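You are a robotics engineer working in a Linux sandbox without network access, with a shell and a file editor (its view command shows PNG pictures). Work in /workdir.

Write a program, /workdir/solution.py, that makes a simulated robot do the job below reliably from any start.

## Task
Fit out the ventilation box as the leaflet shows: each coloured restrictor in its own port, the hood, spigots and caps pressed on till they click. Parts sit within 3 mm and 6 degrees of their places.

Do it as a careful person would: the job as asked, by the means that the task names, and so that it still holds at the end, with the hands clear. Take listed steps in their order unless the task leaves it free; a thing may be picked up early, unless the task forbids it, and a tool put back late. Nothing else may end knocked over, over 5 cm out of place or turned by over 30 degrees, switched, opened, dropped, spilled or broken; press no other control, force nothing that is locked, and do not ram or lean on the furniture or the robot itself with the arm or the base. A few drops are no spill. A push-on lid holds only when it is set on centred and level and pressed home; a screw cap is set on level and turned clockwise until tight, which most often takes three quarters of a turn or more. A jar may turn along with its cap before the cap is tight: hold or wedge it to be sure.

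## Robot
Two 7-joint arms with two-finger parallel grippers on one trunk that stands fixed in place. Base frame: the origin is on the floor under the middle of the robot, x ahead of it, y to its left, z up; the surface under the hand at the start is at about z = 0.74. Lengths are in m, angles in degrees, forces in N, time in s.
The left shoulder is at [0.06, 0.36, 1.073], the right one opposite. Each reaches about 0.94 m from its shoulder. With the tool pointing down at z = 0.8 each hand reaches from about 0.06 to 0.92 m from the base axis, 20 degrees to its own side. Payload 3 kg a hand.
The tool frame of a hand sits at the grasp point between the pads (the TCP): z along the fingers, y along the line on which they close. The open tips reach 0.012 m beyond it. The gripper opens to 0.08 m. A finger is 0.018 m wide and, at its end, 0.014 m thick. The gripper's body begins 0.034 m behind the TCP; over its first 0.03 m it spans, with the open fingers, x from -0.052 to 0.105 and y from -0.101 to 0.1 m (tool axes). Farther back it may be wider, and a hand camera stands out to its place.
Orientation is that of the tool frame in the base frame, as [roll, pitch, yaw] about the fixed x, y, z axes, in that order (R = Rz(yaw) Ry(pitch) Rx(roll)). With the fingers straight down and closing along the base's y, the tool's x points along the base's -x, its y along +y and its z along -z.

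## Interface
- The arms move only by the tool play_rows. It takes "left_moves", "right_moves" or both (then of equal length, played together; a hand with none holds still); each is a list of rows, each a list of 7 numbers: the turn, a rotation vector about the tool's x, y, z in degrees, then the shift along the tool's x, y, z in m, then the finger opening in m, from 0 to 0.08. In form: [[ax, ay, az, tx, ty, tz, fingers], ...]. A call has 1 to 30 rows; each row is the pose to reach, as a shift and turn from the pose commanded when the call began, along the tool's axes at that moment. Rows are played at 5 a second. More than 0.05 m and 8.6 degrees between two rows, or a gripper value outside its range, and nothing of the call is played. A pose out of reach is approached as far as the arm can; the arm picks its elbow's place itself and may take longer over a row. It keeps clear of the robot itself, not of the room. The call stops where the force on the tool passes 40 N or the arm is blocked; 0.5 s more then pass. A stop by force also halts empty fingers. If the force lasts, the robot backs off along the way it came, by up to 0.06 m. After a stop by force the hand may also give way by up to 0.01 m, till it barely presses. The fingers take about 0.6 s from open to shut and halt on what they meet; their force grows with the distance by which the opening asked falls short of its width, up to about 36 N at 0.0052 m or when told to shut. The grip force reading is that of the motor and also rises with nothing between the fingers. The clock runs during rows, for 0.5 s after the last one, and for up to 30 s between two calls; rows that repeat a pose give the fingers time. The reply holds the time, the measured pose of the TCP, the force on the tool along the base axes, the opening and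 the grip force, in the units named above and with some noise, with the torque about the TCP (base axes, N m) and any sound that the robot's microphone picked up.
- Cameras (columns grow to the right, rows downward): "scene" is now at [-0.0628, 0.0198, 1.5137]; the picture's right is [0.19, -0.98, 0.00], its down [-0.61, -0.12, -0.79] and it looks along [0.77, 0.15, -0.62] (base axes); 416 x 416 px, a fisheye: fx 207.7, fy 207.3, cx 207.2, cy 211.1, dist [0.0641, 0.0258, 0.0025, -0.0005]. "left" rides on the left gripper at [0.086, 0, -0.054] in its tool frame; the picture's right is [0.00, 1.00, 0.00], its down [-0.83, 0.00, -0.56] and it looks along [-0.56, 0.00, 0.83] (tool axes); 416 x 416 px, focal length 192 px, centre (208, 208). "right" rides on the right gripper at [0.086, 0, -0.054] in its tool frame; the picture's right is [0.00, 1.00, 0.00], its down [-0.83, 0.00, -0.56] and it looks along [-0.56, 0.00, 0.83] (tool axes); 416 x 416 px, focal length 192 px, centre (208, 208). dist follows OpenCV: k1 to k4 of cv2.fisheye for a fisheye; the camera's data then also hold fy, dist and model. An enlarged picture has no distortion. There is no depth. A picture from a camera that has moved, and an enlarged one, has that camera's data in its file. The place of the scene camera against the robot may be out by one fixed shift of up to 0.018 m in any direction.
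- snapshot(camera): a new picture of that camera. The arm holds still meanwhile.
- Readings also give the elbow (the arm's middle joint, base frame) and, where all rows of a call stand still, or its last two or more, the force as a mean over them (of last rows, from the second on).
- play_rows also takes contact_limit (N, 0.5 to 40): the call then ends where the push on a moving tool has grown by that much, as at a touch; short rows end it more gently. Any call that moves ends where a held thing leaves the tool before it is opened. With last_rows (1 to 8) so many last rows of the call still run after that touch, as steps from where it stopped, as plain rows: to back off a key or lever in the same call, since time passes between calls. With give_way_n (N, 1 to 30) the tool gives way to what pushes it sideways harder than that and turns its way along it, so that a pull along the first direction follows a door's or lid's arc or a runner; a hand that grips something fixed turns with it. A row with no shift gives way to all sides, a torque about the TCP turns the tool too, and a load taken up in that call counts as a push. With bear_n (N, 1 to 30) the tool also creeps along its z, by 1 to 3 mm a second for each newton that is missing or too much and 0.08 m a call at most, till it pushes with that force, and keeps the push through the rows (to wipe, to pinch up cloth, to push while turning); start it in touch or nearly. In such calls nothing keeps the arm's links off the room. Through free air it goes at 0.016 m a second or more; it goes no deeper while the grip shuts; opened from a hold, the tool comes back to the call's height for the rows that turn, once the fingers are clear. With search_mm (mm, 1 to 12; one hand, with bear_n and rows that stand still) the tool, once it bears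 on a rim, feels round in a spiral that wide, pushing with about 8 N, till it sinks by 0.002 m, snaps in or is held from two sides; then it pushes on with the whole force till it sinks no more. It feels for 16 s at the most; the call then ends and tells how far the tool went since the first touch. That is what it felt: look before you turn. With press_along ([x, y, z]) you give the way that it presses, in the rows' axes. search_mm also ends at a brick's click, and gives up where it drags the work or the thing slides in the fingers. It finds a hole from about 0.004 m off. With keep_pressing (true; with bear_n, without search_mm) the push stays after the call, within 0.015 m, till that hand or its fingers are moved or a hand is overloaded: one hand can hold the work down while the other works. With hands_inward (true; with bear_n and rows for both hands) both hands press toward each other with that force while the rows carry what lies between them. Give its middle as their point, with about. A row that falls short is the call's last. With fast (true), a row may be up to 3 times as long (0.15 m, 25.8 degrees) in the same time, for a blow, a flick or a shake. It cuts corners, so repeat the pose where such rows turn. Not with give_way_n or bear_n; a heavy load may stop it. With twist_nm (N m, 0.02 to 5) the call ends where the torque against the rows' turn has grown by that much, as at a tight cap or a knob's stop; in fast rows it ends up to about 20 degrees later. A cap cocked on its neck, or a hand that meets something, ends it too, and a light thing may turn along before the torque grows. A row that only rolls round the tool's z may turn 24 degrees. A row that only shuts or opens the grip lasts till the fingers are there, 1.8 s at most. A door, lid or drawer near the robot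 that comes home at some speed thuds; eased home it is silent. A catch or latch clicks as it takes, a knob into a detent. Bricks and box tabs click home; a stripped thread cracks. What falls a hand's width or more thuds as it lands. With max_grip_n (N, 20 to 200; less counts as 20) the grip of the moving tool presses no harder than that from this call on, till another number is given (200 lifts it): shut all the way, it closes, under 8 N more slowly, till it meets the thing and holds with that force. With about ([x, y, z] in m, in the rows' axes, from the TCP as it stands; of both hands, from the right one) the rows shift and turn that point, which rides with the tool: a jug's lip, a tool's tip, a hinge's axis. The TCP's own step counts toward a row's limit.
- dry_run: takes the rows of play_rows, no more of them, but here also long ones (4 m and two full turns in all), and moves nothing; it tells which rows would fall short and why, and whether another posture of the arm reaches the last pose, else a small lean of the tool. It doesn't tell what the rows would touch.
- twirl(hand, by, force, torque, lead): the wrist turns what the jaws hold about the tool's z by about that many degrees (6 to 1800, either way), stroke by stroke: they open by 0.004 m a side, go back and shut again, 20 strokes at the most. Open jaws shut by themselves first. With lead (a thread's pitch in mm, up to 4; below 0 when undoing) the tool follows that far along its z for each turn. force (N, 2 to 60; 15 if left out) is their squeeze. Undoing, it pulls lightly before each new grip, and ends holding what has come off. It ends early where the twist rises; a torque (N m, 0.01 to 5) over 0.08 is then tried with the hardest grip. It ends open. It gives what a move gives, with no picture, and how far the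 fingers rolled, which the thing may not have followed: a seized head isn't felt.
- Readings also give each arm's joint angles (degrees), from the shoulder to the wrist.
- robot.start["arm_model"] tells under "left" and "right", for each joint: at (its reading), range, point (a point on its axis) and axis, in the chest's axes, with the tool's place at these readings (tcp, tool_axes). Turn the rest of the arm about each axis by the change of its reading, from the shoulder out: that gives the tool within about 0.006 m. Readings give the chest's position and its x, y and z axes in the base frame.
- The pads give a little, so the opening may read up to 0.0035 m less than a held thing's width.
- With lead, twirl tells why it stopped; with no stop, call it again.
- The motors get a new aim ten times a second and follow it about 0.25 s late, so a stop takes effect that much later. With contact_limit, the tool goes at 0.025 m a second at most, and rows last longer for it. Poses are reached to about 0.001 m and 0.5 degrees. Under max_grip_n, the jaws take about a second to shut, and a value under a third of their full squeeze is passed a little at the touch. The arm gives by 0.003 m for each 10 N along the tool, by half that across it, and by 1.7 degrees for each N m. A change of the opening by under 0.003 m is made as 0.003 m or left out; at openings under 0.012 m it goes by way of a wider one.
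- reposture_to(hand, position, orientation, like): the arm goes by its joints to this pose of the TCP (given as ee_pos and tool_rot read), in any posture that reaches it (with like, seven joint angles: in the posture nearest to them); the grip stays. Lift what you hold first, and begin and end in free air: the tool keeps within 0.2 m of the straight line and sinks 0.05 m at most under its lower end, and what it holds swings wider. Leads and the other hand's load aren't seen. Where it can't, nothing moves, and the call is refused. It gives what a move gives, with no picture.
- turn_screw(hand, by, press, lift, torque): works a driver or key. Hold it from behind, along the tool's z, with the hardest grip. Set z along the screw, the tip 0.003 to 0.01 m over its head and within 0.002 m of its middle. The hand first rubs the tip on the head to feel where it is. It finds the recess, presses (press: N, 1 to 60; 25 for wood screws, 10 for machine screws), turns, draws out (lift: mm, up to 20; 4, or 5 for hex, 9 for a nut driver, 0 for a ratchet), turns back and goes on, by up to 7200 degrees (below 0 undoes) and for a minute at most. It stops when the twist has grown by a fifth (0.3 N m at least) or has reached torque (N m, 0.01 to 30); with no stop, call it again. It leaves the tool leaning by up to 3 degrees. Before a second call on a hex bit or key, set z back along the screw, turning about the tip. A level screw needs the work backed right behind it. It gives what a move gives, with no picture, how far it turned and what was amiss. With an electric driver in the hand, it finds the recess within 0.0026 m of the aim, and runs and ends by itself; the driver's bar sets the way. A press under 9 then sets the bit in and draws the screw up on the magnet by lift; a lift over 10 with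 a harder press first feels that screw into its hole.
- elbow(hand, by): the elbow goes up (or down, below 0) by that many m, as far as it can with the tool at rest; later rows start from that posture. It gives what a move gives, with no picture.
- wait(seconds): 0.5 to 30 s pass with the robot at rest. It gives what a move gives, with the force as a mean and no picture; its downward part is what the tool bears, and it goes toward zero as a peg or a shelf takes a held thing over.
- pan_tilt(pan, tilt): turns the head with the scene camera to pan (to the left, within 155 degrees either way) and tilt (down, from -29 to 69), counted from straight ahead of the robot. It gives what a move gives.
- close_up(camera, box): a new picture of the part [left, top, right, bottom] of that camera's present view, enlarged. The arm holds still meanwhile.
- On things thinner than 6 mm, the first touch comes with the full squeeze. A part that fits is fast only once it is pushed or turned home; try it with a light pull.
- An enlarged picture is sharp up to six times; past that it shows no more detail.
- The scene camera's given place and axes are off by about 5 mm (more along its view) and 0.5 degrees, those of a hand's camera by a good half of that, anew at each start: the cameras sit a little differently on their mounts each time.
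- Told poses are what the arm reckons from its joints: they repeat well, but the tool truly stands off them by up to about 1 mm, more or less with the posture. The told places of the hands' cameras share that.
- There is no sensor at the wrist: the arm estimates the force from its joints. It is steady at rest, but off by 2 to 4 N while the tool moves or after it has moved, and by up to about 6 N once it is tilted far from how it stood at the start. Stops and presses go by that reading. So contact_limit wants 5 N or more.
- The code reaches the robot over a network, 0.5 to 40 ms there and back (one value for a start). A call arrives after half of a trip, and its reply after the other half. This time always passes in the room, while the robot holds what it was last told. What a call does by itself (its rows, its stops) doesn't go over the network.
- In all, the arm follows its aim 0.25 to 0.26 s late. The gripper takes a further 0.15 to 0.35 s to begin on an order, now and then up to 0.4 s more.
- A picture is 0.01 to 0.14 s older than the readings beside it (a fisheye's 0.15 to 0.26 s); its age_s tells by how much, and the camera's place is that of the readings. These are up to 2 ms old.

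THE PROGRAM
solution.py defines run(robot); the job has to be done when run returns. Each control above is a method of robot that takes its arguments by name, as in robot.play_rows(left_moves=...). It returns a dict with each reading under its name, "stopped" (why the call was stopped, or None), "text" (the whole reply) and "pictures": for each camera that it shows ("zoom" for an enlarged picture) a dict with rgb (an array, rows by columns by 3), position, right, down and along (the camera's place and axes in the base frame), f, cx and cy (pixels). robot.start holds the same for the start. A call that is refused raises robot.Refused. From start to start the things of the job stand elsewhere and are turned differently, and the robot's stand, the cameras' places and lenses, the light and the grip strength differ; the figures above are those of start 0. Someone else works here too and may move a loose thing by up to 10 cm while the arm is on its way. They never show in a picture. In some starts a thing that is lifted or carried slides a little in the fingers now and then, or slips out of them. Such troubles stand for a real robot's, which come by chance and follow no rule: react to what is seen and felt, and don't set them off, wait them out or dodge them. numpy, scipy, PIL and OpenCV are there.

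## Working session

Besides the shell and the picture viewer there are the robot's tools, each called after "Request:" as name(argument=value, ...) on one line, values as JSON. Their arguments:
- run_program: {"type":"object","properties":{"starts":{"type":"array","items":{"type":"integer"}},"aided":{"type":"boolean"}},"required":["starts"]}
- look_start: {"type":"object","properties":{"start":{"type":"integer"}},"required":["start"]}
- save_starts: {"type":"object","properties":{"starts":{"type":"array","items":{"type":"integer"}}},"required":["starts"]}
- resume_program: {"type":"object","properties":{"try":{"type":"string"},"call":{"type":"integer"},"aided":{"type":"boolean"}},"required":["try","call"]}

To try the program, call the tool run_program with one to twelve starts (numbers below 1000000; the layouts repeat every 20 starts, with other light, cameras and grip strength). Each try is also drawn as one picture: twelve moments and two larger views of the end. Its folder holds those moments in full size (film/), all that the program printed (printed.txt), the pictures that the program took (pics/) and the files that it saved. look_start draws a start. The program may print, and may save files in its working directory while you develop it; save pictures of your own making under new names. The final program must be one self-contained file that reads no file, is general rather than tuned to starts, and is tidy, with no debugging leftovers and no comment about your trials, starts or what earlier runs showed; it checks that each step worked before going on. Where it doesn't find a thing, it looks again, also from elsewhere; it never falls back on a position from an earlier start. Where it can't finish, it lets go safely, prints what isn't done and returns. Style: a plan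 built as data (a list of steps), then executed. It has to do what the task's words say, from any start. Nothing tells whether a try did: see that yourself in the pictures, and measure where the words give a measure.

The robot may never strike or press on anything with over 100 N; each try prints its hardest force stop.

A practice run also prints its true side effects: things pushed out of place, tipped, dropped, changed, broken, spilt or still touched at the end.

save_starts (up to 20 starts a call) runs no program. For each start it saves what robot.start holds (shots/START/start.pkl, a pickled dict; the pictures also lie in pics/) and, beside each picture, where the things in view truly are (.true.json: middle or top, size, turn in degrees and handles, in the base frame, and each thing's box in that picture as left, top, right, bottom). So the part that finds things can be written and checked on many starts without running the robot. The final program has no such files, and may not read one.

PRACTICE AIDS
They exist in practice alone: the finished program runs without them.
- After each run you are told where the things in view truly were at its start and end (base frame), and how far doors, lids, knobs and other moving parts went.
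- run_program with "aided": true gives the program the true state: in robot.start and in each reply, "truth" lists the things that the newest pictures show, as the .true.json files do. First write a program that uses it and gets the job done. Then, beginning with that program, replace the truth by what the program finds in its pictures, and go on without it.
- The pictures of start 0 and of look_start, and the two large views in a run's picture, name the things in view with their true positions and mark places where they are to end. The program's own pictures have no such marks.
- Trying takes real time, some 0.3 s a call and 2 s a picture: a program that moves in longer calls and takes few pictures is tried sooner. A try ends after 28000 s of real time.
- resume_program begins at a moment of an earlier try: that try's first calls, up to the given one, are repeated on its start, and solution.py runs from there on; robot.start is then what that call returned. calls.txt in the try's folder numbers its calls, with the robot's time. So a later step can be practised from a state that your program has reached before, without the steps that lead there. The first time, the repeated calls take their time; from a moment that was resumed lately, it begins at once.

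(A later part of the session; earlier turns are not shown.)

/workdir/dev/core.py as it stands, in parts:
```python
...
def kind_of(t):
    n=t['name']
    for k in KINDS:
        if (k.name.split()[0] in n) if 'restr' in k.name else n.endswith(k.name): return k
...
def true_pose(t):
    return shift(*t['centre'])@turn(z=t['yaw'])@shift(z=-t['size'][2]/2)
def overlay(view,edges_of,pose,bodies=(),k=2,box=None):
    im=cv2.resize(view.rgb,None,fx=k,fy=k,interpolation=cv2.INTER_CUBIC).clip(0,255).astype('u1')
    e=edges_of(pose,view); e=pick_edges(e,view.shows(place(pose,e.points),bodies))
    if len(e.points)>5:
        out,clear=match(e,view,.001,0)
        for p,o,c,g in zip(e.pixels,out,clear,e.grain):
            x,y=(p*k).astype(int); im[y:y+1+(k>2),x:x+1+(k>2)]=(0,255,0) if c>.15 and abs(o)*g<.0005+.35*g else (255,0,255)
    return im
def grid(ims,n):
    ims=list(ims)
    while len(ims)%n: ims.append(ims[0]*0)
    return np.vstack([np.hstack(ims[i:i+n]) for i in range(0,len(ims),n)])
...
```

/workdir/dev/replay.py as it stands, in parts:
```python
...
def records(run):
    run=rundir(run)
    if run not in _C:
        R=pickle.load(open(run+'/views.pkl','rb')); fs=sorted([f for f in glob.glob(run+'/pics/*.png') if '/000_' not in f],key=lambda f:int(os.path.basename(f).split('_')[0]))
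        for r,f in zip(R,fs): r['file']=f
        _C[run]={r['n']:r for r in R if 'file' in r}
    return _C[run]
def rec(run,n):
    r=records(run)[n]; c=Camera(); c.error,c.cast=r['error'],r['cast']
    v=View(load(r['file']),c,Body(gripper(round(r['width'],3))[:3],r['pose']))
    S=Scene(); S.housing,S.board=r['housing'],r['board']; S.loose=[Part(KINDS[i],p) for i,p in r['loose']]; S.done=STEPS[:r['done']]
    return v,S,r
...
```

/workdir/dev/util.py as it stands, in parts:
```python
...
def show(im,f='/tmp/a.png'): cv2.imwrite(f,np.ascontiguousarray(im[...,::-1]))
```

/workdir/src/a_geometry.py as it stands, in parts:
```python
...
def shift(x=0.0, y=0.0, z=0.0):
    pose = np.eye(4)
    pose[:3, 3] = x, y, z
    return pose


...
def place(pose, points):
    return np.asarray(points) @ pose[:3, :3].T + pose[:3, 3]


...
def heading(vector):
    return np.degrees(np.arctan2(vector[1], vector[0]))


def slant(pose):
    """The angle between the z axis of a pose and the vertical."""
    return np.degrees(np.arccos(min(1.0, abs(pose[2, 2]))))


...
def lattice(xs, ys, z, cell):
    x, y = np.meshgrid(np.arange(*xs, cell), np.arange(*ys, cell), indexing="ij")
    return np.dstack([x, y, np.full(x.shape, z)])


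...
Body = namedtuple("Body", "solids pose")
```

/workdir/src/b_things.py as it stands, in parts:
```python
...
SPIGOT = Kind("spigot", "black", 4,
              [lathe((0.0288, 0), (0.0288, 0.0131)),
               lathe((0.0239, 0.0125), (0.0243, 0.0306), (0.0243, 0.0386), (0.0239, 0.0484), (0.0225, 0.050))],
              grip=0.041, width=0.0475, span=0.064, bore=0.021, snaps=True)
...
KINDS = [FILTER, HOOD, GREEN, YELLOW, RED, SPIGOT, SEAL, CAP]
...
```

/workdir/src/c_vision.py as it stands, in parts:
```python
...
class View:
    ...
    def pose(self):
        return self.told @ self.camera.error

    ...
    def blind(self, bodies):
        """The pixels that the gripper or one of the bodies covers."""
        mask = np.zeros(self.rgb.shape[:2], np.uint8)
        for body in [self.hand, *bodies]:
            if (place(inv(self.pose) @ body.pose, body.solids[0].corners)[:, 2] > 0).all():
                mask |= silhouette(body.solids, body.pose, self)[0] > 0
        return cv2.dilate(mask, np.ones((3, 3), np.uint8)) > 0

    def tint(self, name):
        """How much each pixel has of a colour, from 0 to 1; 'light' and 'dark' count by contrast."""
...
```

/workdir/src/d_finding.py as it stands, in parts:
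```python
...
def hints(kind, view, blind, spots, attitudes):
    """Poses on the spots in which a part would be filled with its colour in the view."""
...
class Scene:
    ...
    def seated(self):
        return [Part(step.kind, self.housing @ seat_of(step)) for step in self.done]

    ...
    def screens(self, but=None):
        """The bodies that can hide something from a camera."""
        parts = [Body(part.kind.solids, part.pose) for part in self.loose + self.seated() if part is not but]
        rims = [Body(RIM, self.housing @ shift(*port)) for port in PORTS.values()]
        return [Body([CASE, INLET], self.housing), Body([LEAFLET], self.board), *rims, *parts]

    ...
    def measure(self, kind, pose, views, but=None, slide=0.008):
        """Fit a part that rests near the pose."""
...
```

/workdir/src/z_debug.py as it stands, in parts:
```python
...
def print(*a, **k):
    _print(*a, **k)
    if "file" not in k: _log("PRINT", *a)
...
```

```bash
cd /workdir && awk '/STEP.*hood/,/STEP.*green/' runs/020_start35/log.txt | cut -c1-260; echo ......; awk '/STEP.*cap spare 1/,0' runs/020_start35/log.txt | cut -c1-230 | head -50
```

```text
  94.3 STEP #51 hood slot
  94.3  #51 take left cost 2.9 lean 0 [670. 442. 749.] 
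 100.4   #55 measure 0.97/0.31 [-0.3  0.4  0.4] slant 0 vs truth [0.6 1.1 0.8]
 104.6   #58 feel from [-0.  -0.6] to [-0.4 -0.  -0.3] F [ 0.1 -0.2  0.3]
 107.8   w 0.0253 twist 18 q [-21  31  11 122 -12  29 -19]
 111.4   #63 grip 0.92/0.09 [ 0.7  0.2  0.6 -0.3 -0.5  0.3] w 0.0253 vs truth [ 0.8  0.9 -0. ]
 111.4   #63 track 0.69/0.96 [ 0.1 -0.1  0.1  0.  -0.   0.1] z 0.1
 112.4   #65 grip 0.91/0.09 [ 0.3  0.4 -0.3  0.1 -0.1  0.1] w 0.0253 vs truth [1.  0.8 0.8]
 112.4   #66 grip 0.83/0.10 [ 0.   0.2  1.4  0.1  1.8 -0.5] w 0.0253 vs truth [ 1.5  1.2 -2.2]
 112.4   #66 track 0.69/1.46 [ 0.  -0.1 -0.1  0.1 -0.   0. ] z 0.1
 115.1    #68 heard None stopped stopped in row 5 (left hand): the force on the tool changed by as much as was asked; the c
 115.1   #68 feel from [ 0.1 -0.1] to [0.6 0.7 2.3] F [1.9 1.  1.5]
 120.5   #73 press False [ 0  1 12]-0.2 [-1  2 22]-0.3 [-1  2 31]-0.4 [-1  2 38]-0.5 [3 1 4]-0.3
 122.7   #76 grip 0.96/0.09 [-0.2 -0.5 -1.4 -0.  -0.9  0.2] w 0.0253 vs truth [ 1.   0.8 -0.1]
 122.7   #76 track 0.67/0.96 [ 0.2 -0.  -0.3  0.  -0.   0.1] z -0.3
 123.7   #78 grip 0.92/0.09 [-0.   0.  -0.3  0.1 -0.1 -0. ] w 0.0253 vs truth [0.4 0.6 0.9]
 123.7   #79 grip 0.85/0.10 [-0.6  0.2  1.2  0.1  3.2 -0.2] w 0.0253 vs truth [ 0.7  0.5 -3.1]
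 123.7   #79 track 0.67/1.45 [ 0.  -0.3  0.1  0.2 -0.   0.1] z -0.1
 126.3    #81 heard None stopped stopped in row 5 (left hand): the force on the tool changed by as much as was asked; the c
 126.3   #81 feel from [ 0.2 -0. ] to [0.3 0.3 3.4] F [0.2 2.2 0.4]
 131.7   #86 press False [ 1  0 10]-0.1 [-1  1 20]-1.0 [-3  2 31]-1.2 [-2  2 35]-1.4 [0 1 4]-1.2
 133.7   #89 grip 0.95/0.10 [ 0.2 -0.2 -1.  -0.1 -0.2  0.1] w 0.0255 vs truth [-0.   0.6 -0.4]
 133.7   #89 track 0.67/0.98 [ 0.   0.3 -0.3  0.  -0.1 -0.2] z -0.4
 134.7   #91 grip 0.94/0.10 [-0.3 -0.  -0.5  0.   2.5  0.1] w 0.0255 vs truth [ 0.1  0.2 -0.8]
 134.7   #92 grip 0.88/0.11 [-0.2  0.2  0.4 -0.1  1.8 -0.4] w 0.0255 vs truth [ 0.7  1.3 -2.7]
 134.7   #92 track 0.65/1.49 [-0.  -0.4  0.4  0.2 -0.   0.2] z -0.0
 140.4    #98 heard None stopped stopped in row 5 (left hand): the force on the tool changed by as much as was asked; the c
 140.4   #98 feel from [0.2 0.1] to [-0.1  0.1  3.1] F [-0.2  3.8  1.6]
 145.7   #103 press False [0 1 9]-0.2 [-1  3 21]-0.4 [-2  2 32]-0.6 [-5  4 36]-0.8 [-0  4  4]-0.6
 146.8 PRINT hood for slot: the hood does not go into its place
 150.9   #108 grip 0.83/0.11 [ 0.6 -0.1 -0.8  0.5  0.2  0.2] w 0.0255 vs truth [ 0.1  1.1 -1. ]
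 153.3    #110 heard None stopped stopped in row 4 (left hand): the force on the tool changed by as much as was asked; the c
 153.3   #110 feel from [-0.2 -0.2] to [ 0.1 -0.2  4. ] F [-0.1 -0.1  1.2]
 155.7  #112 take left cost 0.9 lean 0 [442. 372. 749.] 
 159.1   #116 measure 0.93/0.35 [ 0.7 -0.7 -0.2] slant 0 vs truth [ 1.3 -0.1  0.4]
 163.0   #120 feel from [ 0.6 -0.4] to [-0.   0.5 -0.1] F [ 2.4 -0.6  1.5]
 165.6   w 0.0253 twist -46 q [-30  13  23 157 -26  12 -72]
 168.4   #125 grip 0.96/0.16 [-0.   0.3  1.7 -0.  -1.9  0.4] w 0.0253 vs truth [ 0.4  0.4 -1.7]
 168.4   #125 track 0.87/1.10 [-0.4  0.6  0.2 -0.1 -0.  -0.3] z 0.2
 169.4   #127 grip 0.89/0.16 [ 0.3  0.1 -0.2 -0.  -0.  -0. ] w 0.0253 vs truth [ 0.3  0.9 -1.4]
 169.4   #128 grip 0.87/0.16 [-2.6  0.   0.9  0.1  0.4  0. ] w 0.0253 vs truth [ 0.4 -2.6 -2.3]
 169.4   #128 track 0.83/1.69 [ 0.1 -0.1 -0.1  0.  -0.1  0. ] z 0.1
 171.6    #130 heard None stopped stopped in row 3 (left hand): the force on the tool changed by as much as was asked; the c
 171.6   #130 feel from [-0.  0.] to [-0.1  1.1 16.3] F [ 1.2  1.1 -1.2]
 173.4   #133 grip 0.90/0.16 [ 2.5 -0.1  0.2 -0.  -1.6  0. ] w 0.0255 vs truth [ 0.7 -0.2 -3.1]
 173.4   #133 track 0.86/1.09 [-0.1  0.3 -0.3 -0.   0.   0. ] z -0.2
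 174.4   #135 grip 0.87/0.14 [-2.2  0.1 -1.8 -0.  -0.  -0.3] w 0.0255 vs truth [ 1.2 -2.1 -0.5]
 174.4   #136 grip 0.94/0.15 [ 0.1  0.1  1.6 -0.  -0.3  0.1] w 0.0255 vs truth [ 1.3 -1.9 -2.2]
 174.4   #136 track 0.82/1.72 [ 0.3 -0.3  0.1 -0.1 -0.   0.1] z -0.1
 177.6    #138 heard None stopped stopped in row 5 (left hand): the force on the tool changed by as much as was asked; the c
 177.6   #138 feel from [-0.  -0.1] to [ 0.1 -1.2  1.6] F [-0.6 -2.7  1.4]
 179.8    #140 heard snap stopped None
 180.8   #141 press True [-1 -4 12]-0.3 [-6 -3 23]-1.1 [ 0 -4  1]-1.1
 183.4   #144 sits 0.98/0.30 [-0.3 -0.5 -1.8 -0.8 -0.   0.1] True vs truth [ 0.1 -0.7 -2.3] yaw 0
 183.4 STEP #144 green restrictor lounge
......
 565.1 STEP #483 cap spare 1
 565.1  #483 take left cost 0.7 lean 0 [420. 516. 749.] 
 575.5   #489 measure 0.95/0.18 [0.4 1.2 0.3] slant 0 vs truth [-104.5  -33.2    0.3]
 580.0   #492 feel from [ 0.2 -0.3] to [ 0.1 -0.1  0.7] F [ 1.4 -0.8  1.7]
 582.8   w 0.0570 twist 11 q [-20  12  -2 156   5  12 -39]
 588.2   #497 grip 0.77/0.15 [ 1.6  0.4  0.3 -0.2  0.1  0. ] w 0.0570 vs truth [1.2 0.4 0.5]
 588.2   #497 track 0.74/0.88 [ 0.1  0.6 -0.4 -0.1 -0.  -0.3] z -0.1
 589.6   #499 grip 0.64/0.14 [-19.9   0.1   0.8  -1.1  12.9   0. ] w 0.0570 vs truth [-11.2 -11.   -3.8]
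 589.6   #500 grip 0.69/0.14 [-0.3 -0.1  0.4 -0.7 -1.1  0.1] w 0.0570 vs truth [-11.6 -11.4  -4.9]
 589.6   #500 track 0.64/1.41 [-0.  -0.1 -0.6 -0.1  0.1  0.1] z -0.6
 593.5   #504 grip 0.77/0.14 [-0.1  0.1 -0.4  0.3 -0.5 -0. ] w 0.0570 vs truth [-12.8 -11.9  -0.5]
 593.5   #505 grip 0.73/0.14 [-0.2 -0.   0.5 -0.   0.   0. ] w 0.0570 vs truth [-13.  -12.1  -0.9]
 593.5   #505 track 0.68/1.28 [-0.  -0.   0.5 -0.1 -0.1 -0.1] z -0.1
 597.6    #509 heard None stopped stopped in row 3 (left hand): the force on the tool changed by as much as was asked; the c
 597.6   #509 feel from [-0.1 -0. ] to [0.4 0.1 8.1] F [2.4 0.  2. ]
 600.8   #513 grip 0.81/0.14 [ 0.7 -0.5  0.   0.6 -1.4 -0. ] w 0.0570 vs truth [-16.5  -6.1  -1. ]
 600.8   #513 track 0.78/1.01 [ 0.1  0.3  0.  -0.1 -0.  -0. ] z -0.1
 602.3   #515 grip 0.79/0.14 [ 0.3  0.1  0.5  0.3 -0.2 -0. ] w 0.0570 vs truth [-14.9  -8.1  -1.4]
 602.3   #516 grip 0.77/0.14 [-0.6 -0.2  0.6  0.2 -0.   0. ] w 0.0570 vs truth [-14.7  -8.3  -1.9]
 602.3   #516 track 0.73/1.38 [-0.2 -0.2 -0.4 -0.3 -0.   0.2] z -0.5
 607.6    #522 heard None stopped stopped in row 3 (left hand): the force on the tool changed by as much as was asked; the c
 607.6   #522 feel from [-0.2 -0.6] to [ 0.2 -0.6  7. ] F [1.8 0.  0.5]
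 617.9    #531 heard None stopped stopped in row 3 (left hand): the force on the tool changed by as much as was asked; the c
 617.9   #531 feel from [0.2 0.4] to [-0.1  0.1 15.9] F [1.2 1.3 1.7]
 624.4   #537 press False [-4  1 10]-0.8 [-1 -0 16]-2.2 [ 0  1 23]-2.3 [-1  0 31]-2.4 [-0  2 34]-2.4 [0 1 3]-2.0
 631.8    #543 heard None stopped stopped in row 2 (left hand): the force on the tool changed by as much as was asked; the c
 631.8   #543 feel from [-0.3  0. ] to [-0.2 -0.1 15.7] F [2.4 0.6 1.5]
 639.4   #550 press False [-2 -0 10]-0.2 [-1 -0 15]-2.1 [-1 -0 23]-2.2 [-0 -0 30]-2.3 [ 1 -0 33]-2.4 [-0  0 36]-2.4 [ 2 -0  4]-1.9
 647.5    #557 heard None stopped stopped in row 2 (left hand): the force on the tool changed by as much as was asked; the c
 647.5   #557 feel from [-0.1 -0.1] to [ 0.2  0.2 15.6] F [0.8 1.4 1.3]
 654.2   #563 press False [-3  2  9]-1.3 [-2  1 15]-2.1 [-3  1 23]-2.2 [-2  1 30]-2.4 [-2  1 35]-2.5 [0 0 3]-2.0
 656.6 PRINT cap for spare 1: the cap does not sit in its place
 661.9   #568 discover [] missing ['cap']
 663.1   #570 discover [] missing ['cap']
 665.5   #572 discover [] missing ['cap']
 668.5   #574 discover [] missing ['cap']
 676.1   #577 discover [] missing ['cap']
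 682.9   #580 discover [] missing ['cap']
 688.4   #583 discover [] missing ['cap']
 691.0   #585 discover [] missing ['cap']
 693.2   #587 discover [] missing ['cap']
 693.2  #587 take left cost 0.7 lean 0 [527. 551. 749.] 
 699.4   #591 measure 1.00/0.19 [-1.4  0.5  0.4] slant 0 vs truth [0.5 1.1 0.4]
 703.1   #594 feel from [-0.2 -0.2] to [-0.3  0.3 -0.3] F [2.6 0.5 0.6]
 706.0   w 0.0565 twist 15 q [ -1  24 -18 135  20  23 -45]
 711.5   #599 grip 0.77/0.15 [ 1.2  0.6  2.7 -0.4 -0.   0. ] w 0.0565 vs truth [ 1.2  0.6 -0.3]
 711.5   #599 track 0.68/0.88 [ 0.5 -0.1  0.5 -0.1 -0.  -0.1] z 0.1
 712.8   #601 grip 0.67/0.15 [ 0.1  0.   0.4  0.4  0.3 -0. ] w 0.0565 vs truth [0.3 0.3 0.1]
 712.8   #602 grip 0.71/0.15 [-0.  -0.3  0.4 -0.  -0.1 -0. ] w 0.0565 vs truth [ 0.1  0.4 -0.4]
 712.8   #602 track 0.61/1.39 [-0.2 -0.2 -0.6 -0.2  0.1  0.2] z -0.5
```

```bash
cd /workdir && cat > /tmp/t21.py <<'E'
import sys; sys.path.insert(0,'/workdir/dev')
from replay import *
ims=[]
for n in (497,499,500,601):
    v,S,r=rec('020_start35',n)
    K=KINDS[r['held']]
    t=min([t for t in r['truth'] if 'cap' in t['name']],key=lambda t:norm(np.array(t['centre'])-r['pose'][:3,3]))
    ims.append(overlay(v,partial(part_edges,K),true_pose(t),[],k=1))
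for n in (65,66,127,128):
    v,S,r=rec('020_start35',n)
    K=KINDS[r['held']]
    t=min([t for t in r['truth'] if 'hood' in t['name']],key=lambda t:norm(np.array(t['centre'])-r['pose'][:3,3]))
    ims.append(overlay(v,partial(part_edges,K),true_pose(t),[],k=1))
show(grid(ims,4))
E
python /tmp/t21.py
```

```text
(no output)
```

View /tmp/a.png

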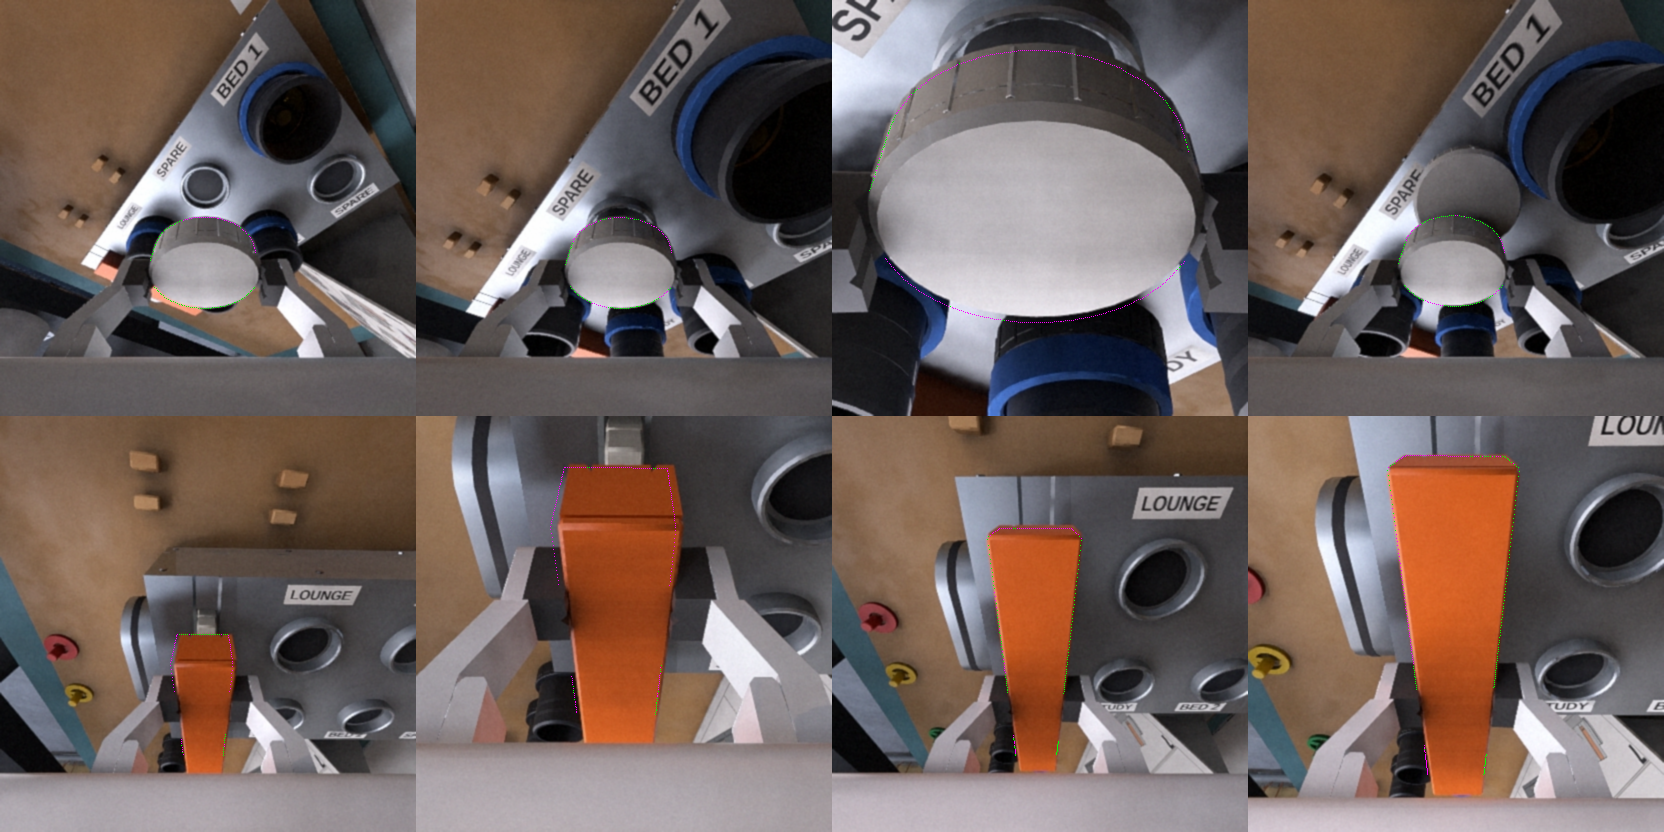

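```bash
cd /workdir && cat > /tmp/t22.py <<'E'
import sys; sys.path.insert(0,'/workdir/dev')
from replay import *
for run in sys.argv[1:]:
    R=records(run); last=None; seq=[]
    def flush():
        if seq:
            a=np.array([s[1] for s in seq]); 
            if np.ptp(a,axis=0).max()>1.2: print(run,KINDS[last].name,' | '.join('%d %s t%.0f'%(s[0],s[1].round(1),s[2]) for s in seq))
        seq.clear()
    for n,r in R.items():
        if r['held']!=last or r['held'] is None: flush()
        last=r['held']
        if r['held'] is None: continue
        K=KINDS[r['held']]
        ts=[t for t in r['truth'] if kind_of(t) is K]
        if not ts: continue
        t=min(ts,key=lambda t:norm(np.array(t['centre'])-r['pose'][:3,3]))
        p=place(inv(r['pose']),t['centre'])*1000
        if norm(p)<70: seq.append((n,p,t.get('tilt',0)))
    flush()
E
python /tmp/t22.py 019_start73 020_start20 020_start35 020_start51 | cut -c1-330
```

```text
019_start73 spigot 268 [-1.1 -0.1 15.3] t1 | 270 [-1.4  0.5 15.2] t0 | 271 [-1.4  0.5 15.2] t0 | 275 [ 0.   0.5 15.8] t0
019_start73 seal 314 [ -0.3 -25.7  11.9] t1 | 316 [ -0.5 -26.2  11.1] t1 | 317 [  0.9 -26.3  12.1] t1
019_start73 cap 405 [-0.6 -0.9 15.2] t3 | 407 [-0.7 -1.3 15. ] t2 | 408 [ 0.1 -0.6 15. ] t2 | 412 [-1.   1.2 14.6] t0
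020_start35 hood 63 [-49.8  -1.    7.1] t1 | 65 [-49.4  -0.8   7.5] t0 | 66 [-49.4  -0.8   7.5] t1 | 76 [-49.3  -0.9   7.5] t1 | 78 [-49.2  -0.2   8. ] t0 | 79 [-49.2  -0.2   8. ] t0 | 89 [-49.1   0.2   9.5] t1 | 91 [-48.6  -0.   10.8] t2 | 92 [-49.6  -0.1  10.8] t2 | 108 [-48.8   0.3  12. ] t1
020_start35 cap 497 [ 0.6 -0.1 11.5] t0 | 499 [ 0.5  0.  11.6] t0 | 500 [ 0.5  0.  10.6] t0 | 504 [ 1.   0.6 10.9] t12 | 505 [ 1.   0.6 10.9] t12 | 513 [ 1.2  0.6 10.8] t13 | 515 [ 0.9  1.1 11.3] t11 | 516 [ 0.   0.6 11.5] t11
020_start35 cap 599 [-0.5 -0.1 12.1] t0 | 601 [ 0.5  0.2 12.9] t1 | 602 [ 0.5  0.2 12.9] t1 | 607 [ 0.6  0.5 11.6] t22
020_start35 cap 643 [-0.2 -0.3  9.4] t0 | 645 [-0.2  0.3  9.6] t1 | 646 [-0.2  0.3  9.6] t1 | 655 [-0.4  0.5  4.2] t20
020_start51 spigot 244 [-1.9 -0.3 15.3] t1 | 246 [-1.7 -0.1 16.6] t0 | 247 [-1.7 -0.1 16.6] t0
```

```bash
cd /workdir && awk '/STEP.*green/,/STEP.*yellow/' runs/020_start20/log.txt | cut -c1-170 | head -34; echo ......; awk '/STEP.*spigot lounge/,0' runs/020_start20/log.txt | grep -v ' grip ' | cut -c1-150 | head -60
```

```text
 170.8 STEP #95 green restrictor lounge
 170.8  #95 take left cost 0.7 lean 0 [558. 191. 749.] 
 175.4   #101 measure 0.93/0.50 [0.7 2.1 0.2] slant 1 vs truth [-0.1  0.1  0.4]
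 179.2   #104 feel from [ 0.3 -0.1] to [ 0.4 -0.3  0.6] F [-0.5  0.   2. ]
 181.5   w 0.0106 twist 63 q [  7  25  10 131 -10  26  25]
 184.6   #109 grip 0.94/0.15 [ 1.  -0.2 -0.2 -0.1 -0.8 -0. ] w 0.0106 vs truth [-0.2  1.2  0.3]
 184.6   #109 track 0.73/1.56 [-0.4 -0.5 -0.3  0.  -0.   0.1] z -0.6
 185.7   #111 grip 0.87/0.15 [-0.3 -0.2  0.2  0.  -0.3 -0. ] w 0.0106 vs truth [0.2 0.7 0.1]
 185.7   #112 grip 0.93/0.08 [ 1.3 -0.1 -1.1 -0.3 -1.8  0. ] w 0.0106 vs truth [-0.8  0.8  2.1]
 185.7   #112 track 0.53/2.13 [ 0.8  0.   0.9  0.2 -0.2  0.1] z 0.3
 190.8    #118 heard None stopped stopped in row 3 (left hand): the force on the tool changed by as much as was asked; the c
 190.8   #118 feel from [-0.5  0.1] to [-0.1  0.2  7.3] F [-0.1 -0.9  1.1]
 192.6   #121 grip 0.86/0.16 [ 0.2  0.4 -0.3 -0.  -0.1 -0. ] w 0.0106 vs truth [-1.5  1.1  1.5]
 192.6   #121 track 0.76/1.63 [-0.9 -0.4 -1.   0.  -0.  -0.1] z -0.7
 194.0   #123 grip 0.89/0.16 [-0.1 -0.8 -0.3  0.1 -0.1  0. ] w 0.0106 vs truth [-0.7  0.5  2.1]
 194.0   #124 grip 0.93/0.08 [-0.1  0.2  0.3 -0.  -0.1 -0.2] w 0.0106 vs truth [-1.6  0.7  1.8]
 194.0   #124 track 0.73/2.20 [ 0.3  0.2  0.   0.  -0.2 -0. ] z -0.7
 196.2    #126 heard None stopped stopped in row 3 (left hand): the force on the tool changed by as much as was asked; the c
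 196.2   #126 feel from [ 0.2 -0.3] to [-0.2 -0.2  8.8] F [ 0.  -1.   0.9]
 198.0   #129 grip 0.87/0.16 [-0.1  0.  -0.1 -0.   0.2 -0.1] w 0.0106 vs truth [-1.1  0.6  2.1]
 198.0   #129 track 0.76/1.63 [-0.1  0.1  0.1  0.  -0.   0. ] z -0.6
 199.1   #131 grip 0.85/0.15 [ 0.   0.4 -0.2  0.  -0.4  0. ] w 0.0106 vs truth [-1.2  1.   1.9]
 199.1   #132 grip 0.93/0.08 [ 0.2 -0.2 -0.2 -0.  -0.3 -0.1] w 0.0106 vs truth [-1.4  0.8  2.1]
 199.1   #132 track 0.68/2.19 [ 0.2  0.2  0.8  0.2 -0.1  0. ] z 0.2
 203.9    #138 heard None stopped stopped in row 3 (left hand): the force on the tool changed by as much as was asked; the c
 203.9   #138 feel from [-0.4 -0.9] to [-0.   0.4  7.9] F [-0.3 -1.9  1.7]
 204.8 PRINT green restrictor for lounge: the green restrictor does not go into its place
 210.2   #143 grip 0.88/0.08 [ 0.6  0.3  0.1  0.4 -0.7  0.1] w 0.0106 vs truth [0.7 2.4 1.7]
 212.4    #145 heard None stopped stopped in row 3 (left hand): the force on the tool changed by as much as was asked; the c
 212.4   #145 feel from [-0.5 -0.4] to [0.4 0.4 6.1] F [-1.2 -0.5  0.9]
 214.6  #147 take left cost 0.8 lean 0 [816. 325. 749.] 
 220.9   #153 measure 0.92/0.50 [-0.2 -1.8  0.1] slant 0 vs truth [-0.   0.5  0.1]
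 224.6   #156 feel from [-0.5  0.2] to [-0.4 -0.3 -0.3] F [-0.6 -1.9  0.2]
 227.2   w 0.0106 twist -52 q [-10  60  19  68 -20  55 -88]
......
 323.6 STEP #259 spigot lounge
 327.1   #262 discover [] missing ['spi']
 328.8   #264 discover [] missing ['spi']
 330.7   #266 discover [] missing ['spi']
 338.3   #269 discover [] missing ['spi']
 341.3   #271 discover [] missing ['spi']
 348.5   #274 discover [] missing ['spi']
 351.1   #276 discover [] missing ['spi']
 357.8   #279 discover [] missing ['spi']
 360.1   #281 discover [] missing ['spi']
 360.1  #281 take left cost 0.2 lean 0 [549. -59. 749.] 
 371.4   #285 measure 0.97/0.20 [2.  0.  0.1] slant 0 vs truth [ 0.6  0.3 -0. ]
 375.2   #288 feel from [0.2 0.3] to [ 0.7 -0.6  0.3] F [-0.8 -0.1  0.7]
 377.9   w 0.0467 twist 81 q [ 19  39  23 105 -22  40  50]
 381.6   #293 track 0.76/1.10 [-0.1 -0.3  0.  -0.  -0.  -0.2] z -0.1
 382.7   #296 track 0.70/1.70 [ 0.2 -0.  -0.2 -0.  -0.  -0. ] z -0.3
 385.9    #299 heard None stopped stopped in row 3 (left hand): the force on the tool changed by as much as was asked; the c
 385.9   #299 feel from [0.1 0.1] to [0.1 0.7 4. ] F [-0.7 -0.7  1.3]
 389.3    #302 heard snap stopped None
 390.2   #303 press True [-1  0  9]-0.2 [-3 -0 17]-0.3 [-2 -0 23]-1.4 [-3  1  4]-1.4
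 393.1   #306 sits 0.88/0.21 [-0.4  0.1  0.1 -0.3  0.1 -0.5] True vs truth [ 0.5  0.4 -0.1] 
 393.1 STEP #306 spigot bed 1
 396.1   #309 discover [] missing ['spi']
 397.5 PRINT spigot for bed 1: the left hand fell short
 398.5   #312 discover [] missing ['spi']
 399.2 PRINT spigot for bed 1: the left hand fell short
 400.2   #315 discover [] missing ['spi']
 401.0   #317 discover [] missing ['spi']
 403.4   #319 discover [] missing ['spi']
 406.1   #321 discover [] missing ['spi']
 415.1   #324 discover [] missing ['spi']
 422.3   #327 discover [] missing ['spi']
 428.9   #330 discover [] missing ['spi']
 432.7 PRINT spigot for bed 1: the right hand fell short
 433.5   #333 discover [] missing ['spi']
 435.1 PRINT spigot for bed 1: the right hand fell short
 435.8   #336 discover [] missing ['spi']
 436.6   #338 discover [] missing ['spi']
 439.2   #340 discover ['spi'] missing []
 439.2  #340 take right cost 0.2 lean 0 [ 566. -201.  749.] 
 443.1   #343 measure 0.95/0.20 [-3.1  0.6  0.6] slant 0 vs truth [-0.3 -1.3  0.3]
 447.6   #347 feel from [0.5 0.3] to [-0.4 -0.3 -0.8] F [-0.1  1.6  0.7]
 450.5   w 0.0477 twist 39 q [-18  27  33 130 -29  30  14]
 453.7   #352 track 0.78/0.58 [ 1.5  0.5  0.3 -0.1 -0.   0.5] z 0.0
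 454.9   #355 track 0.67/0.87 [-0.2  0.1  0.2 -0.1 -0.1  0. ] z 0.2
 460.2    #361 heard None stopped stopped in row 3 (right hand): the force on the tool changed by as much as was asked; the 
 460.2   #361 feel from [-0.1  0.4] to [-0.6 -0.2  4. ] F [ 1.4  1.  -0.9]
 463.6    #364 heard snap stopped None
 464.5   #365 press True [1 1 6]-0.2 [-1  0 14]-0.6 [ 3  3 18]-1.2 [-4 -2  2]-1.2
 467.1   #368 sits 0.93/0.21 [ 0.4 -0.3 -0.3 -0.4 -0.2 -0.4] True vs truth [ 0.5 -1.5 -0.1] 
 467.1 STEP #368 spigot bed 2
 467.1  #368 take right cost 0.1 lean 0 [ 508. -310.  749.] 
 472.2   #372 measure 0.35/0.20 [-6.4 -5.8 -0.4] slant 0 vs truth [-3.3 -3.8  1.7]
 472.2   #373 discover [] missing ['spi']
 472.2 PRINT spigot for bed 2: the spigot is not where it was
 475.4   #376 discover [] missing ['spi']
 476.6   #378 discover [] missing ['spi']
 478.9   #380 discover [] missing ['spi']
 482.9   #382 discover [] missing ['spi']
 485.8 PRINT spigot for bed 2: the right hand fell short
```

```bash
cd /workdir && ls runs/020_start20; head -3 runs/020_start20/calls.txt | cut -c1-200; sed -n '309,314p' runs/020_start20/calls.txt | cut -c1-300; cat > /tmp/t23.py <<'E'
import sys; sys.path.insert(0,'/workdir/dev')
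from replay import *
R=records('020_start20')
for n in R:
    if 306<=n<=343: r=R[n]; print(n,r['hand'],r['pose'][:3,3].round(3),'yaw %.0f slant %.0f'%(heading(-r['pose'][:,0]),slant(r['pose'])),r['by'])
r=R[343]; print(r['board'][:3,3], heading(r['board'][:,0]), r['housing'][:3,3], heading(r['housing'][:,0]))
print([(KINDS[i].name,p[:3,3].round(3)) for i,p in r['loose']])
seen={}
for n in R:
    for t in R[n]['truth']:
        if 'spigot' in t['name']: seen.setdefault(t['name'],(n,t['centre'],t['tilt']))
print(seen)
E
python /tmp/t23.py; SC=0.75 python dev/replay.py 020_start20 5 262 264 266 269 271 274 276 279 281 372
```

```text
calls.txt
film
film.png
log.txt
pics
printed.txt
solution.py
views.pkl
1 2.5 s play_rows
2 2.5 s snapshot
3 3.9 s play_rows
309 396.1 s snapshot
310 397.5 s play_rows
311 398.5 s play_rows
312 398.5 s snapshot
313 399.2 s play_rows
314 400.2 s play_rows
306 left [0.76 0.15 0.9 ] yaw -51 slant 0 sits
309 left [0.76 0.15 1.04] yaw -16 slant 10 search
312 left [0.8  0.24 1.04] yaw -9 slant 10 search
315 left [0.8  0.25 1.04] yaw -9 slant 10 search
317 left [0.8  0.25 1.04] yaw -9 slant 10 search
319 left [0.57 0.25 1.04] yaw -12 slant 10 search
321 left [0.79 0.51 1.04] yaw 11 slant 10 search
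324 right [ 0.75 -0.08  1.04] yaw 22 slant 10 search
327 left [0.57 0.53 1.04] yaw 18 slant 10 search
330 right [ 0.57 -0.03  1.04] yaw 33 slant 10 search
333 right [ 0.8  -0.31  1.04] yaw 4 slant 10 search
336 right [ 0.8  -0.31  1.04] yaw 3 slant 10 search
338 right [ 0.8  -0.31  1.04] yaw 3 slant 10 search
340 right [ 0.56 -0.31  1.04] yaw 5 slant 10 search
343 right [ 0.57 -0.2   0.89] yaw 22 slant 0 take
[0.77 0.11 0.75] -0.6160659790039061 [0.71 0.12 0.83] -90.74281527793414
[('spigot', array([ 0.77, -0.11,  0.75])), ('spigot', array([ 0.57, -0.2 ,  0.75])), ('seal', array([ 0.65, -0.29,  0.75])), ('seal', array([ 0.74, -0.2 ,  0.75])), ('seal', array([ 0.65, -0.2 ,  0.75])), ('seal', array([ 0.75, -0.3 ,  0.75])), ('cap', array([0.56, 0.34, 0.75])), ('cap', array([0.61, 0.52, 0.75])), ('spigot', array([ 0.51, -0.31,  0.75]))]
{'black duct spigot': (2, [0.55, -0.059, 0.774], 0)}
```

View /tmp/a.png

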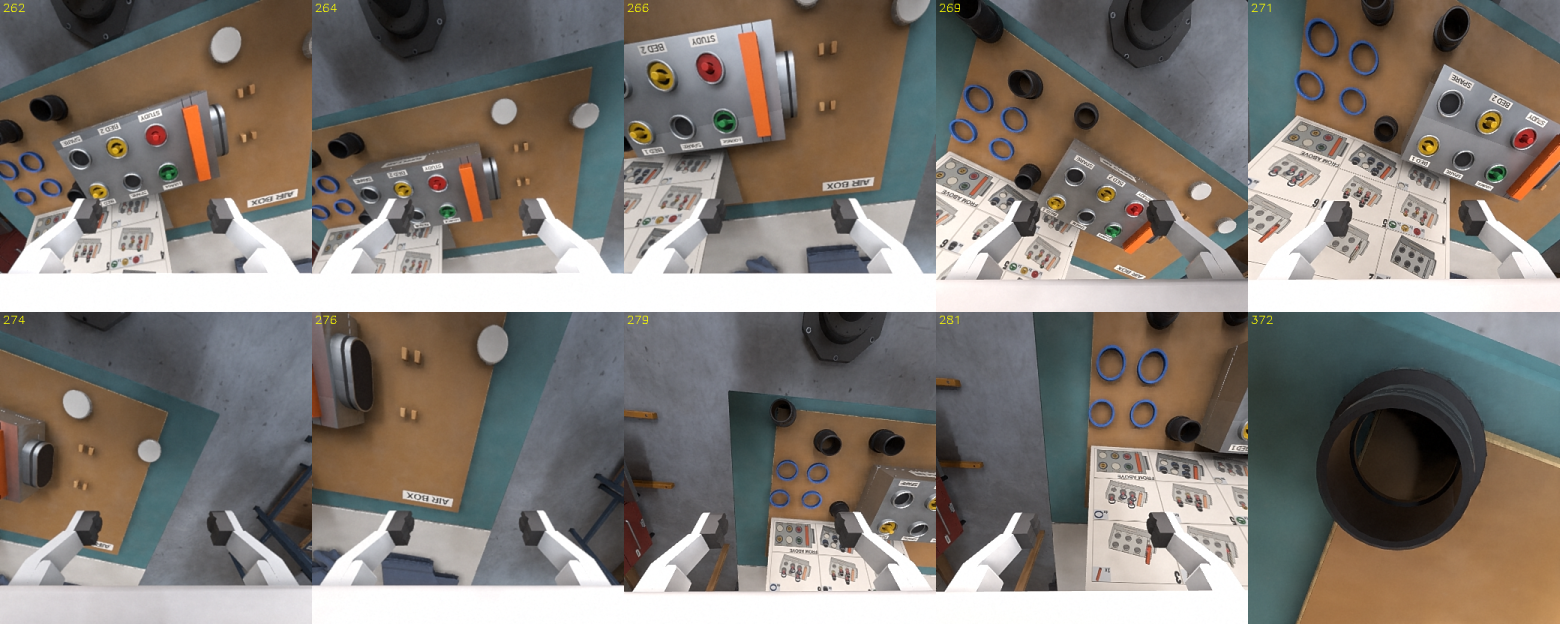

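```bash
cd /workdir && grep -e track -e PRINT runs/020_start51/log.txt | cut -c1-110 | awk '{printf "%s %s %s; ", $2,$3,$4} END {print ""}'; cat > /tmp/t24.py <<'E'
import sys; sys.path.insert(0,'/workdir/dev')
from replay import *
ims=[]
for a in sys.argv[2:]:
    run,n=a.split(':')
    v,S,r=rec(run,int(n))
    if r['held'] is not None: v.screens=[Body(KINDS[r['held']].solids,r['pose']@inv(r['grip']))]
    ims.append(overlay(v,housing_edges,S.housing,[Body(p.kind.solids,p.pose) for p in S.seated()],k=1))
show(grid(ims,int(sys.argv[1])))
E
grep -B8 'could not be measured' runs/020_start51/log.txt | cut -c1-120
```

```text
#33 track 0.80/1.27; #36 track 0.52/2.31; #45 track 0.79/1.21; #48 track 0.79/2.29; #69 track 0.81/1.04; #72 track 0.80/1.61; #96 track 0.79/1.41; #99 track 0.64/2.47; #122 track 0.74/0.90; #125 track 0.50/1.50; #150 track 0.90/1.23; #153 track 0.44/1.58; PRINT yellow restrictor; #175 track 0.89/1.27; #178 track 0.76/1.71; #198 track 0.65/0.41; #201 track 0.66/0.48; #220 track 0.75/0.70; #223 track 0.70/1.41; #244 track 0.79/0.56; #247 track 0.70/0.83; #272 track 0.98/0.86; #275 track 0.92/1.13; #301 track 0.75/0.60; #304 track 0.69/1.16; #326 track 0.71/0.75; #329 track 0.46/1.32; PRINT seal for; PRINT seal for; PRINT seal for; PRINT seal for; PRINT seal for; PRINT seal for; PRINT seal for; PRINT seal for; 
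 181.2   #140 measure 0.90/0.32 [-1.5 -0.4 -1.3] slant 0 vs truth [ 0.4  0.5 -1.4]
 187.4   #145 feel from [ 0.6 -0.2] to [ 0.6  0.8 -0.3] F [ 1.1 -2.6 -0.6]
 189.6   w 0.0108 twist 23 q [  9  26  32 136 -34  26   2]
 193.3   #150 grip 0.84/0.11 [-0.3  0.5 -0.9  0.   0.2  0. ] w 0.0108 vs truth [ 0.3  1.2 -0.5]
 193.3   #150 track 0.90/1.23 [-0.2 -0.3  1.6  0.  -0.1 -0.4] z -0.0
 194.5   #152 grip 0.86/0.12 [ 0.6  0.2  0.1  0.  -0.3  0. ] w 0.0108 vs truth [-0.2  1.2 -0.4]
 194.5   #153 grip 0.98/0.05 [ 1.   0.  -1.   0.5 -2.3 -0.3] w 0.0108 vs truth [-0.3  1.8  0.6]
 194.5   #153 track 0.44/1.58 [ 0.1  1.3 -1.1 -0.1  0.   0. ] z -0.0
 194.5 PRINT yellow restrictor for bed 2: the housing could not be measured
--
 391.4   #318 measure 0.97/0.28 [-0.2 -0.9  0.2] slant 0 vs truth [0.2 0.  0.5]
 395.1   #321 feel from [-0.4  0.5] to [-0.1  0.6  0.4] F [ 0.4 -1.5  0. ]
 397.4   w 0.0049 twist 35 q [ 19  63  43  79 -47  57  13]
 402.0   #326 grip 0.96/0.23 [ 0.8  0.6  0.2 -0.1  0.1  0. ] w 0.0043 vs truth [-0.2  1.4  0.2]
 402.0   #326 track 0.71/0.75 [-0.9 -0.3 -1.1  0.2  0.  -0.1] z -0.4
 403.1   #328 grip 0.97/0.23 [-0.3 -0.4 -0.  -0.1 -0.  -0. ] w 0.0043 vs truth [-0.2  0.5  0.1]
 403.1   #329 grip 1.00/0.12 [-0.5 -0.   0.5  0.  -0.1  0.1] w 0.0043 vs truth [-0.8  0.4 -0.4]
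 403.1   #329 track 0.46/1.32 [ 0.2 -0.3  0.7 -0.  -0.   0.2] z -0.4
 403.1 PRINT seal for lounge: the housing could not be measured
```

```bash
cd /workdir && python /tmp/t24.py 4 020_start51:150 020_start51:152 020_start51:326 020_start51:328 020_start51:198 020_start51:35 020_start43:44 020_start20:111
```

```text
(no output)
```

View /tmp/a.png

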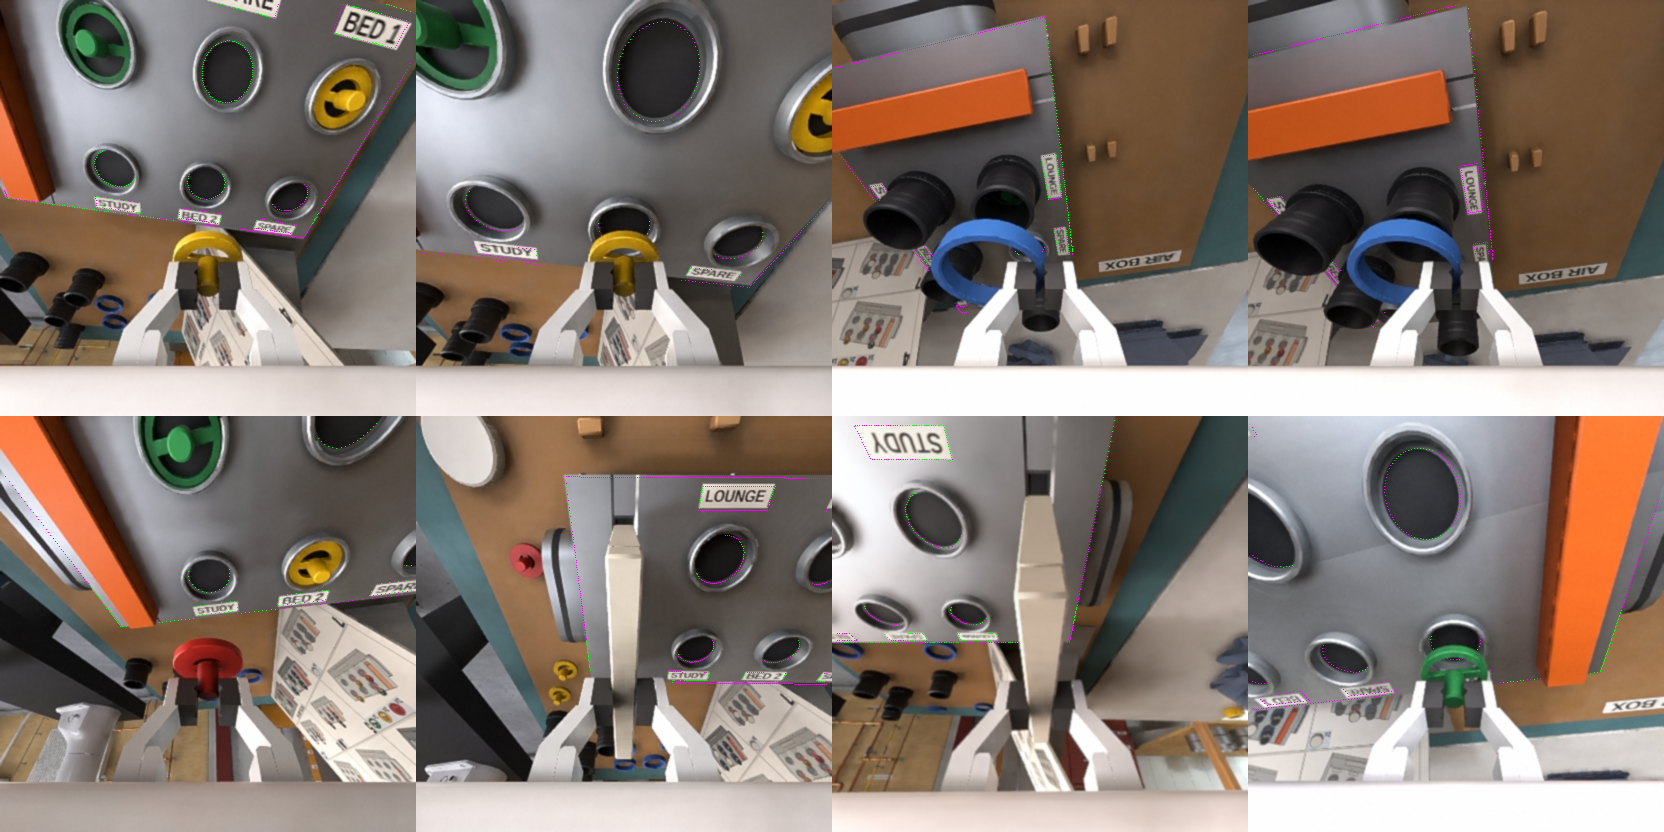

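```bash
cd /workdir && ls shots; cat > /tmp/t25.py <<'E'
import sys; sys.path.insert(0,'/workdir/dev')
from replay import *
ims=[]
for n in (269,279,372):
    v,S,r=rec('020_start20',n)
    print(n,[(t['centre'],t['tilt']) for t in r['truth'] if 'spigot' in t['name']])
    spots = place(S.board, lattice((-0.30, 0.29), (-0.53, 0.53), 0, 0.003))
    for h in hints(SPIGOT,v,v.blind(S.screens()),spots,[np.eye(4)]):
        f=S.measure(SPIGOT,h,[v],slide=.004); print('  ',h[:3,3].round(3),f.pose[:3,3].round(3),'%.2f %.2f'%(f.support,f.length))
    ims.append(overlay(v,partial(part_edges,SPIGOT),shift(.566,-.201,.749),[],k=1))
    ims.append((np.dstack([v.tint('black')]*3)*255).astype('u1'))
show(cv2.resize(grid(ims,6),None,fx=.66,fy=.66,interpolation=cv2.INTER_AREA))
E
python /tmp/t25.py
```

```text
0
1
10
11
12
13
14
15
16
17
18
19
2
3
4
5
6
7
8
9
269 [([0.55, -0.059, 0.774], 0), ([0.563, -0.199, 0.774], 0), ([0.505, -0.312, 0.772], 16), ([0.772, -0.109, 0.774], 0)]
   [ 0.51 -0.29  0.75] [ 0.51 -0.29  0.75] 0.14 0.26
   [ 0.51 -0.34  0.75] [ 0.51 -0.34  0.74] 0.04 0.19
   [0.65 0.64 0.75] [0.66 0.64 0.75] 0.60 0.08
   [0.65 0.59 0.75] [0.65 0.59 0.74] 0.04 0.14
   [ 0.55 -0.32  0.75] [ 0.55 -0.32  0.74] 0.01 0.29
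279 [([0.55, -0.059, 0.774], 0), ([0.563, -0.199, 0.774], 0), ([0.505, -0.312, 0.772], 16), ([0.772, -0.109, 0.774], 0)]
   [ 0.51 -0.31  0.75] [ 0.51 -0.32  0.75] 0.33 0.28
   [ 0.5  -0.4   0.75] [ 0.5  -0.4   0.74] 0.15 0.23
372 [([0.756, 0.154, 0.854], 0), ([0.754, -0.016, 0.854], 0), ([0.505, -0.312, 0.772], 16), ([0.772, -0.109, 0.774], 0)]
```

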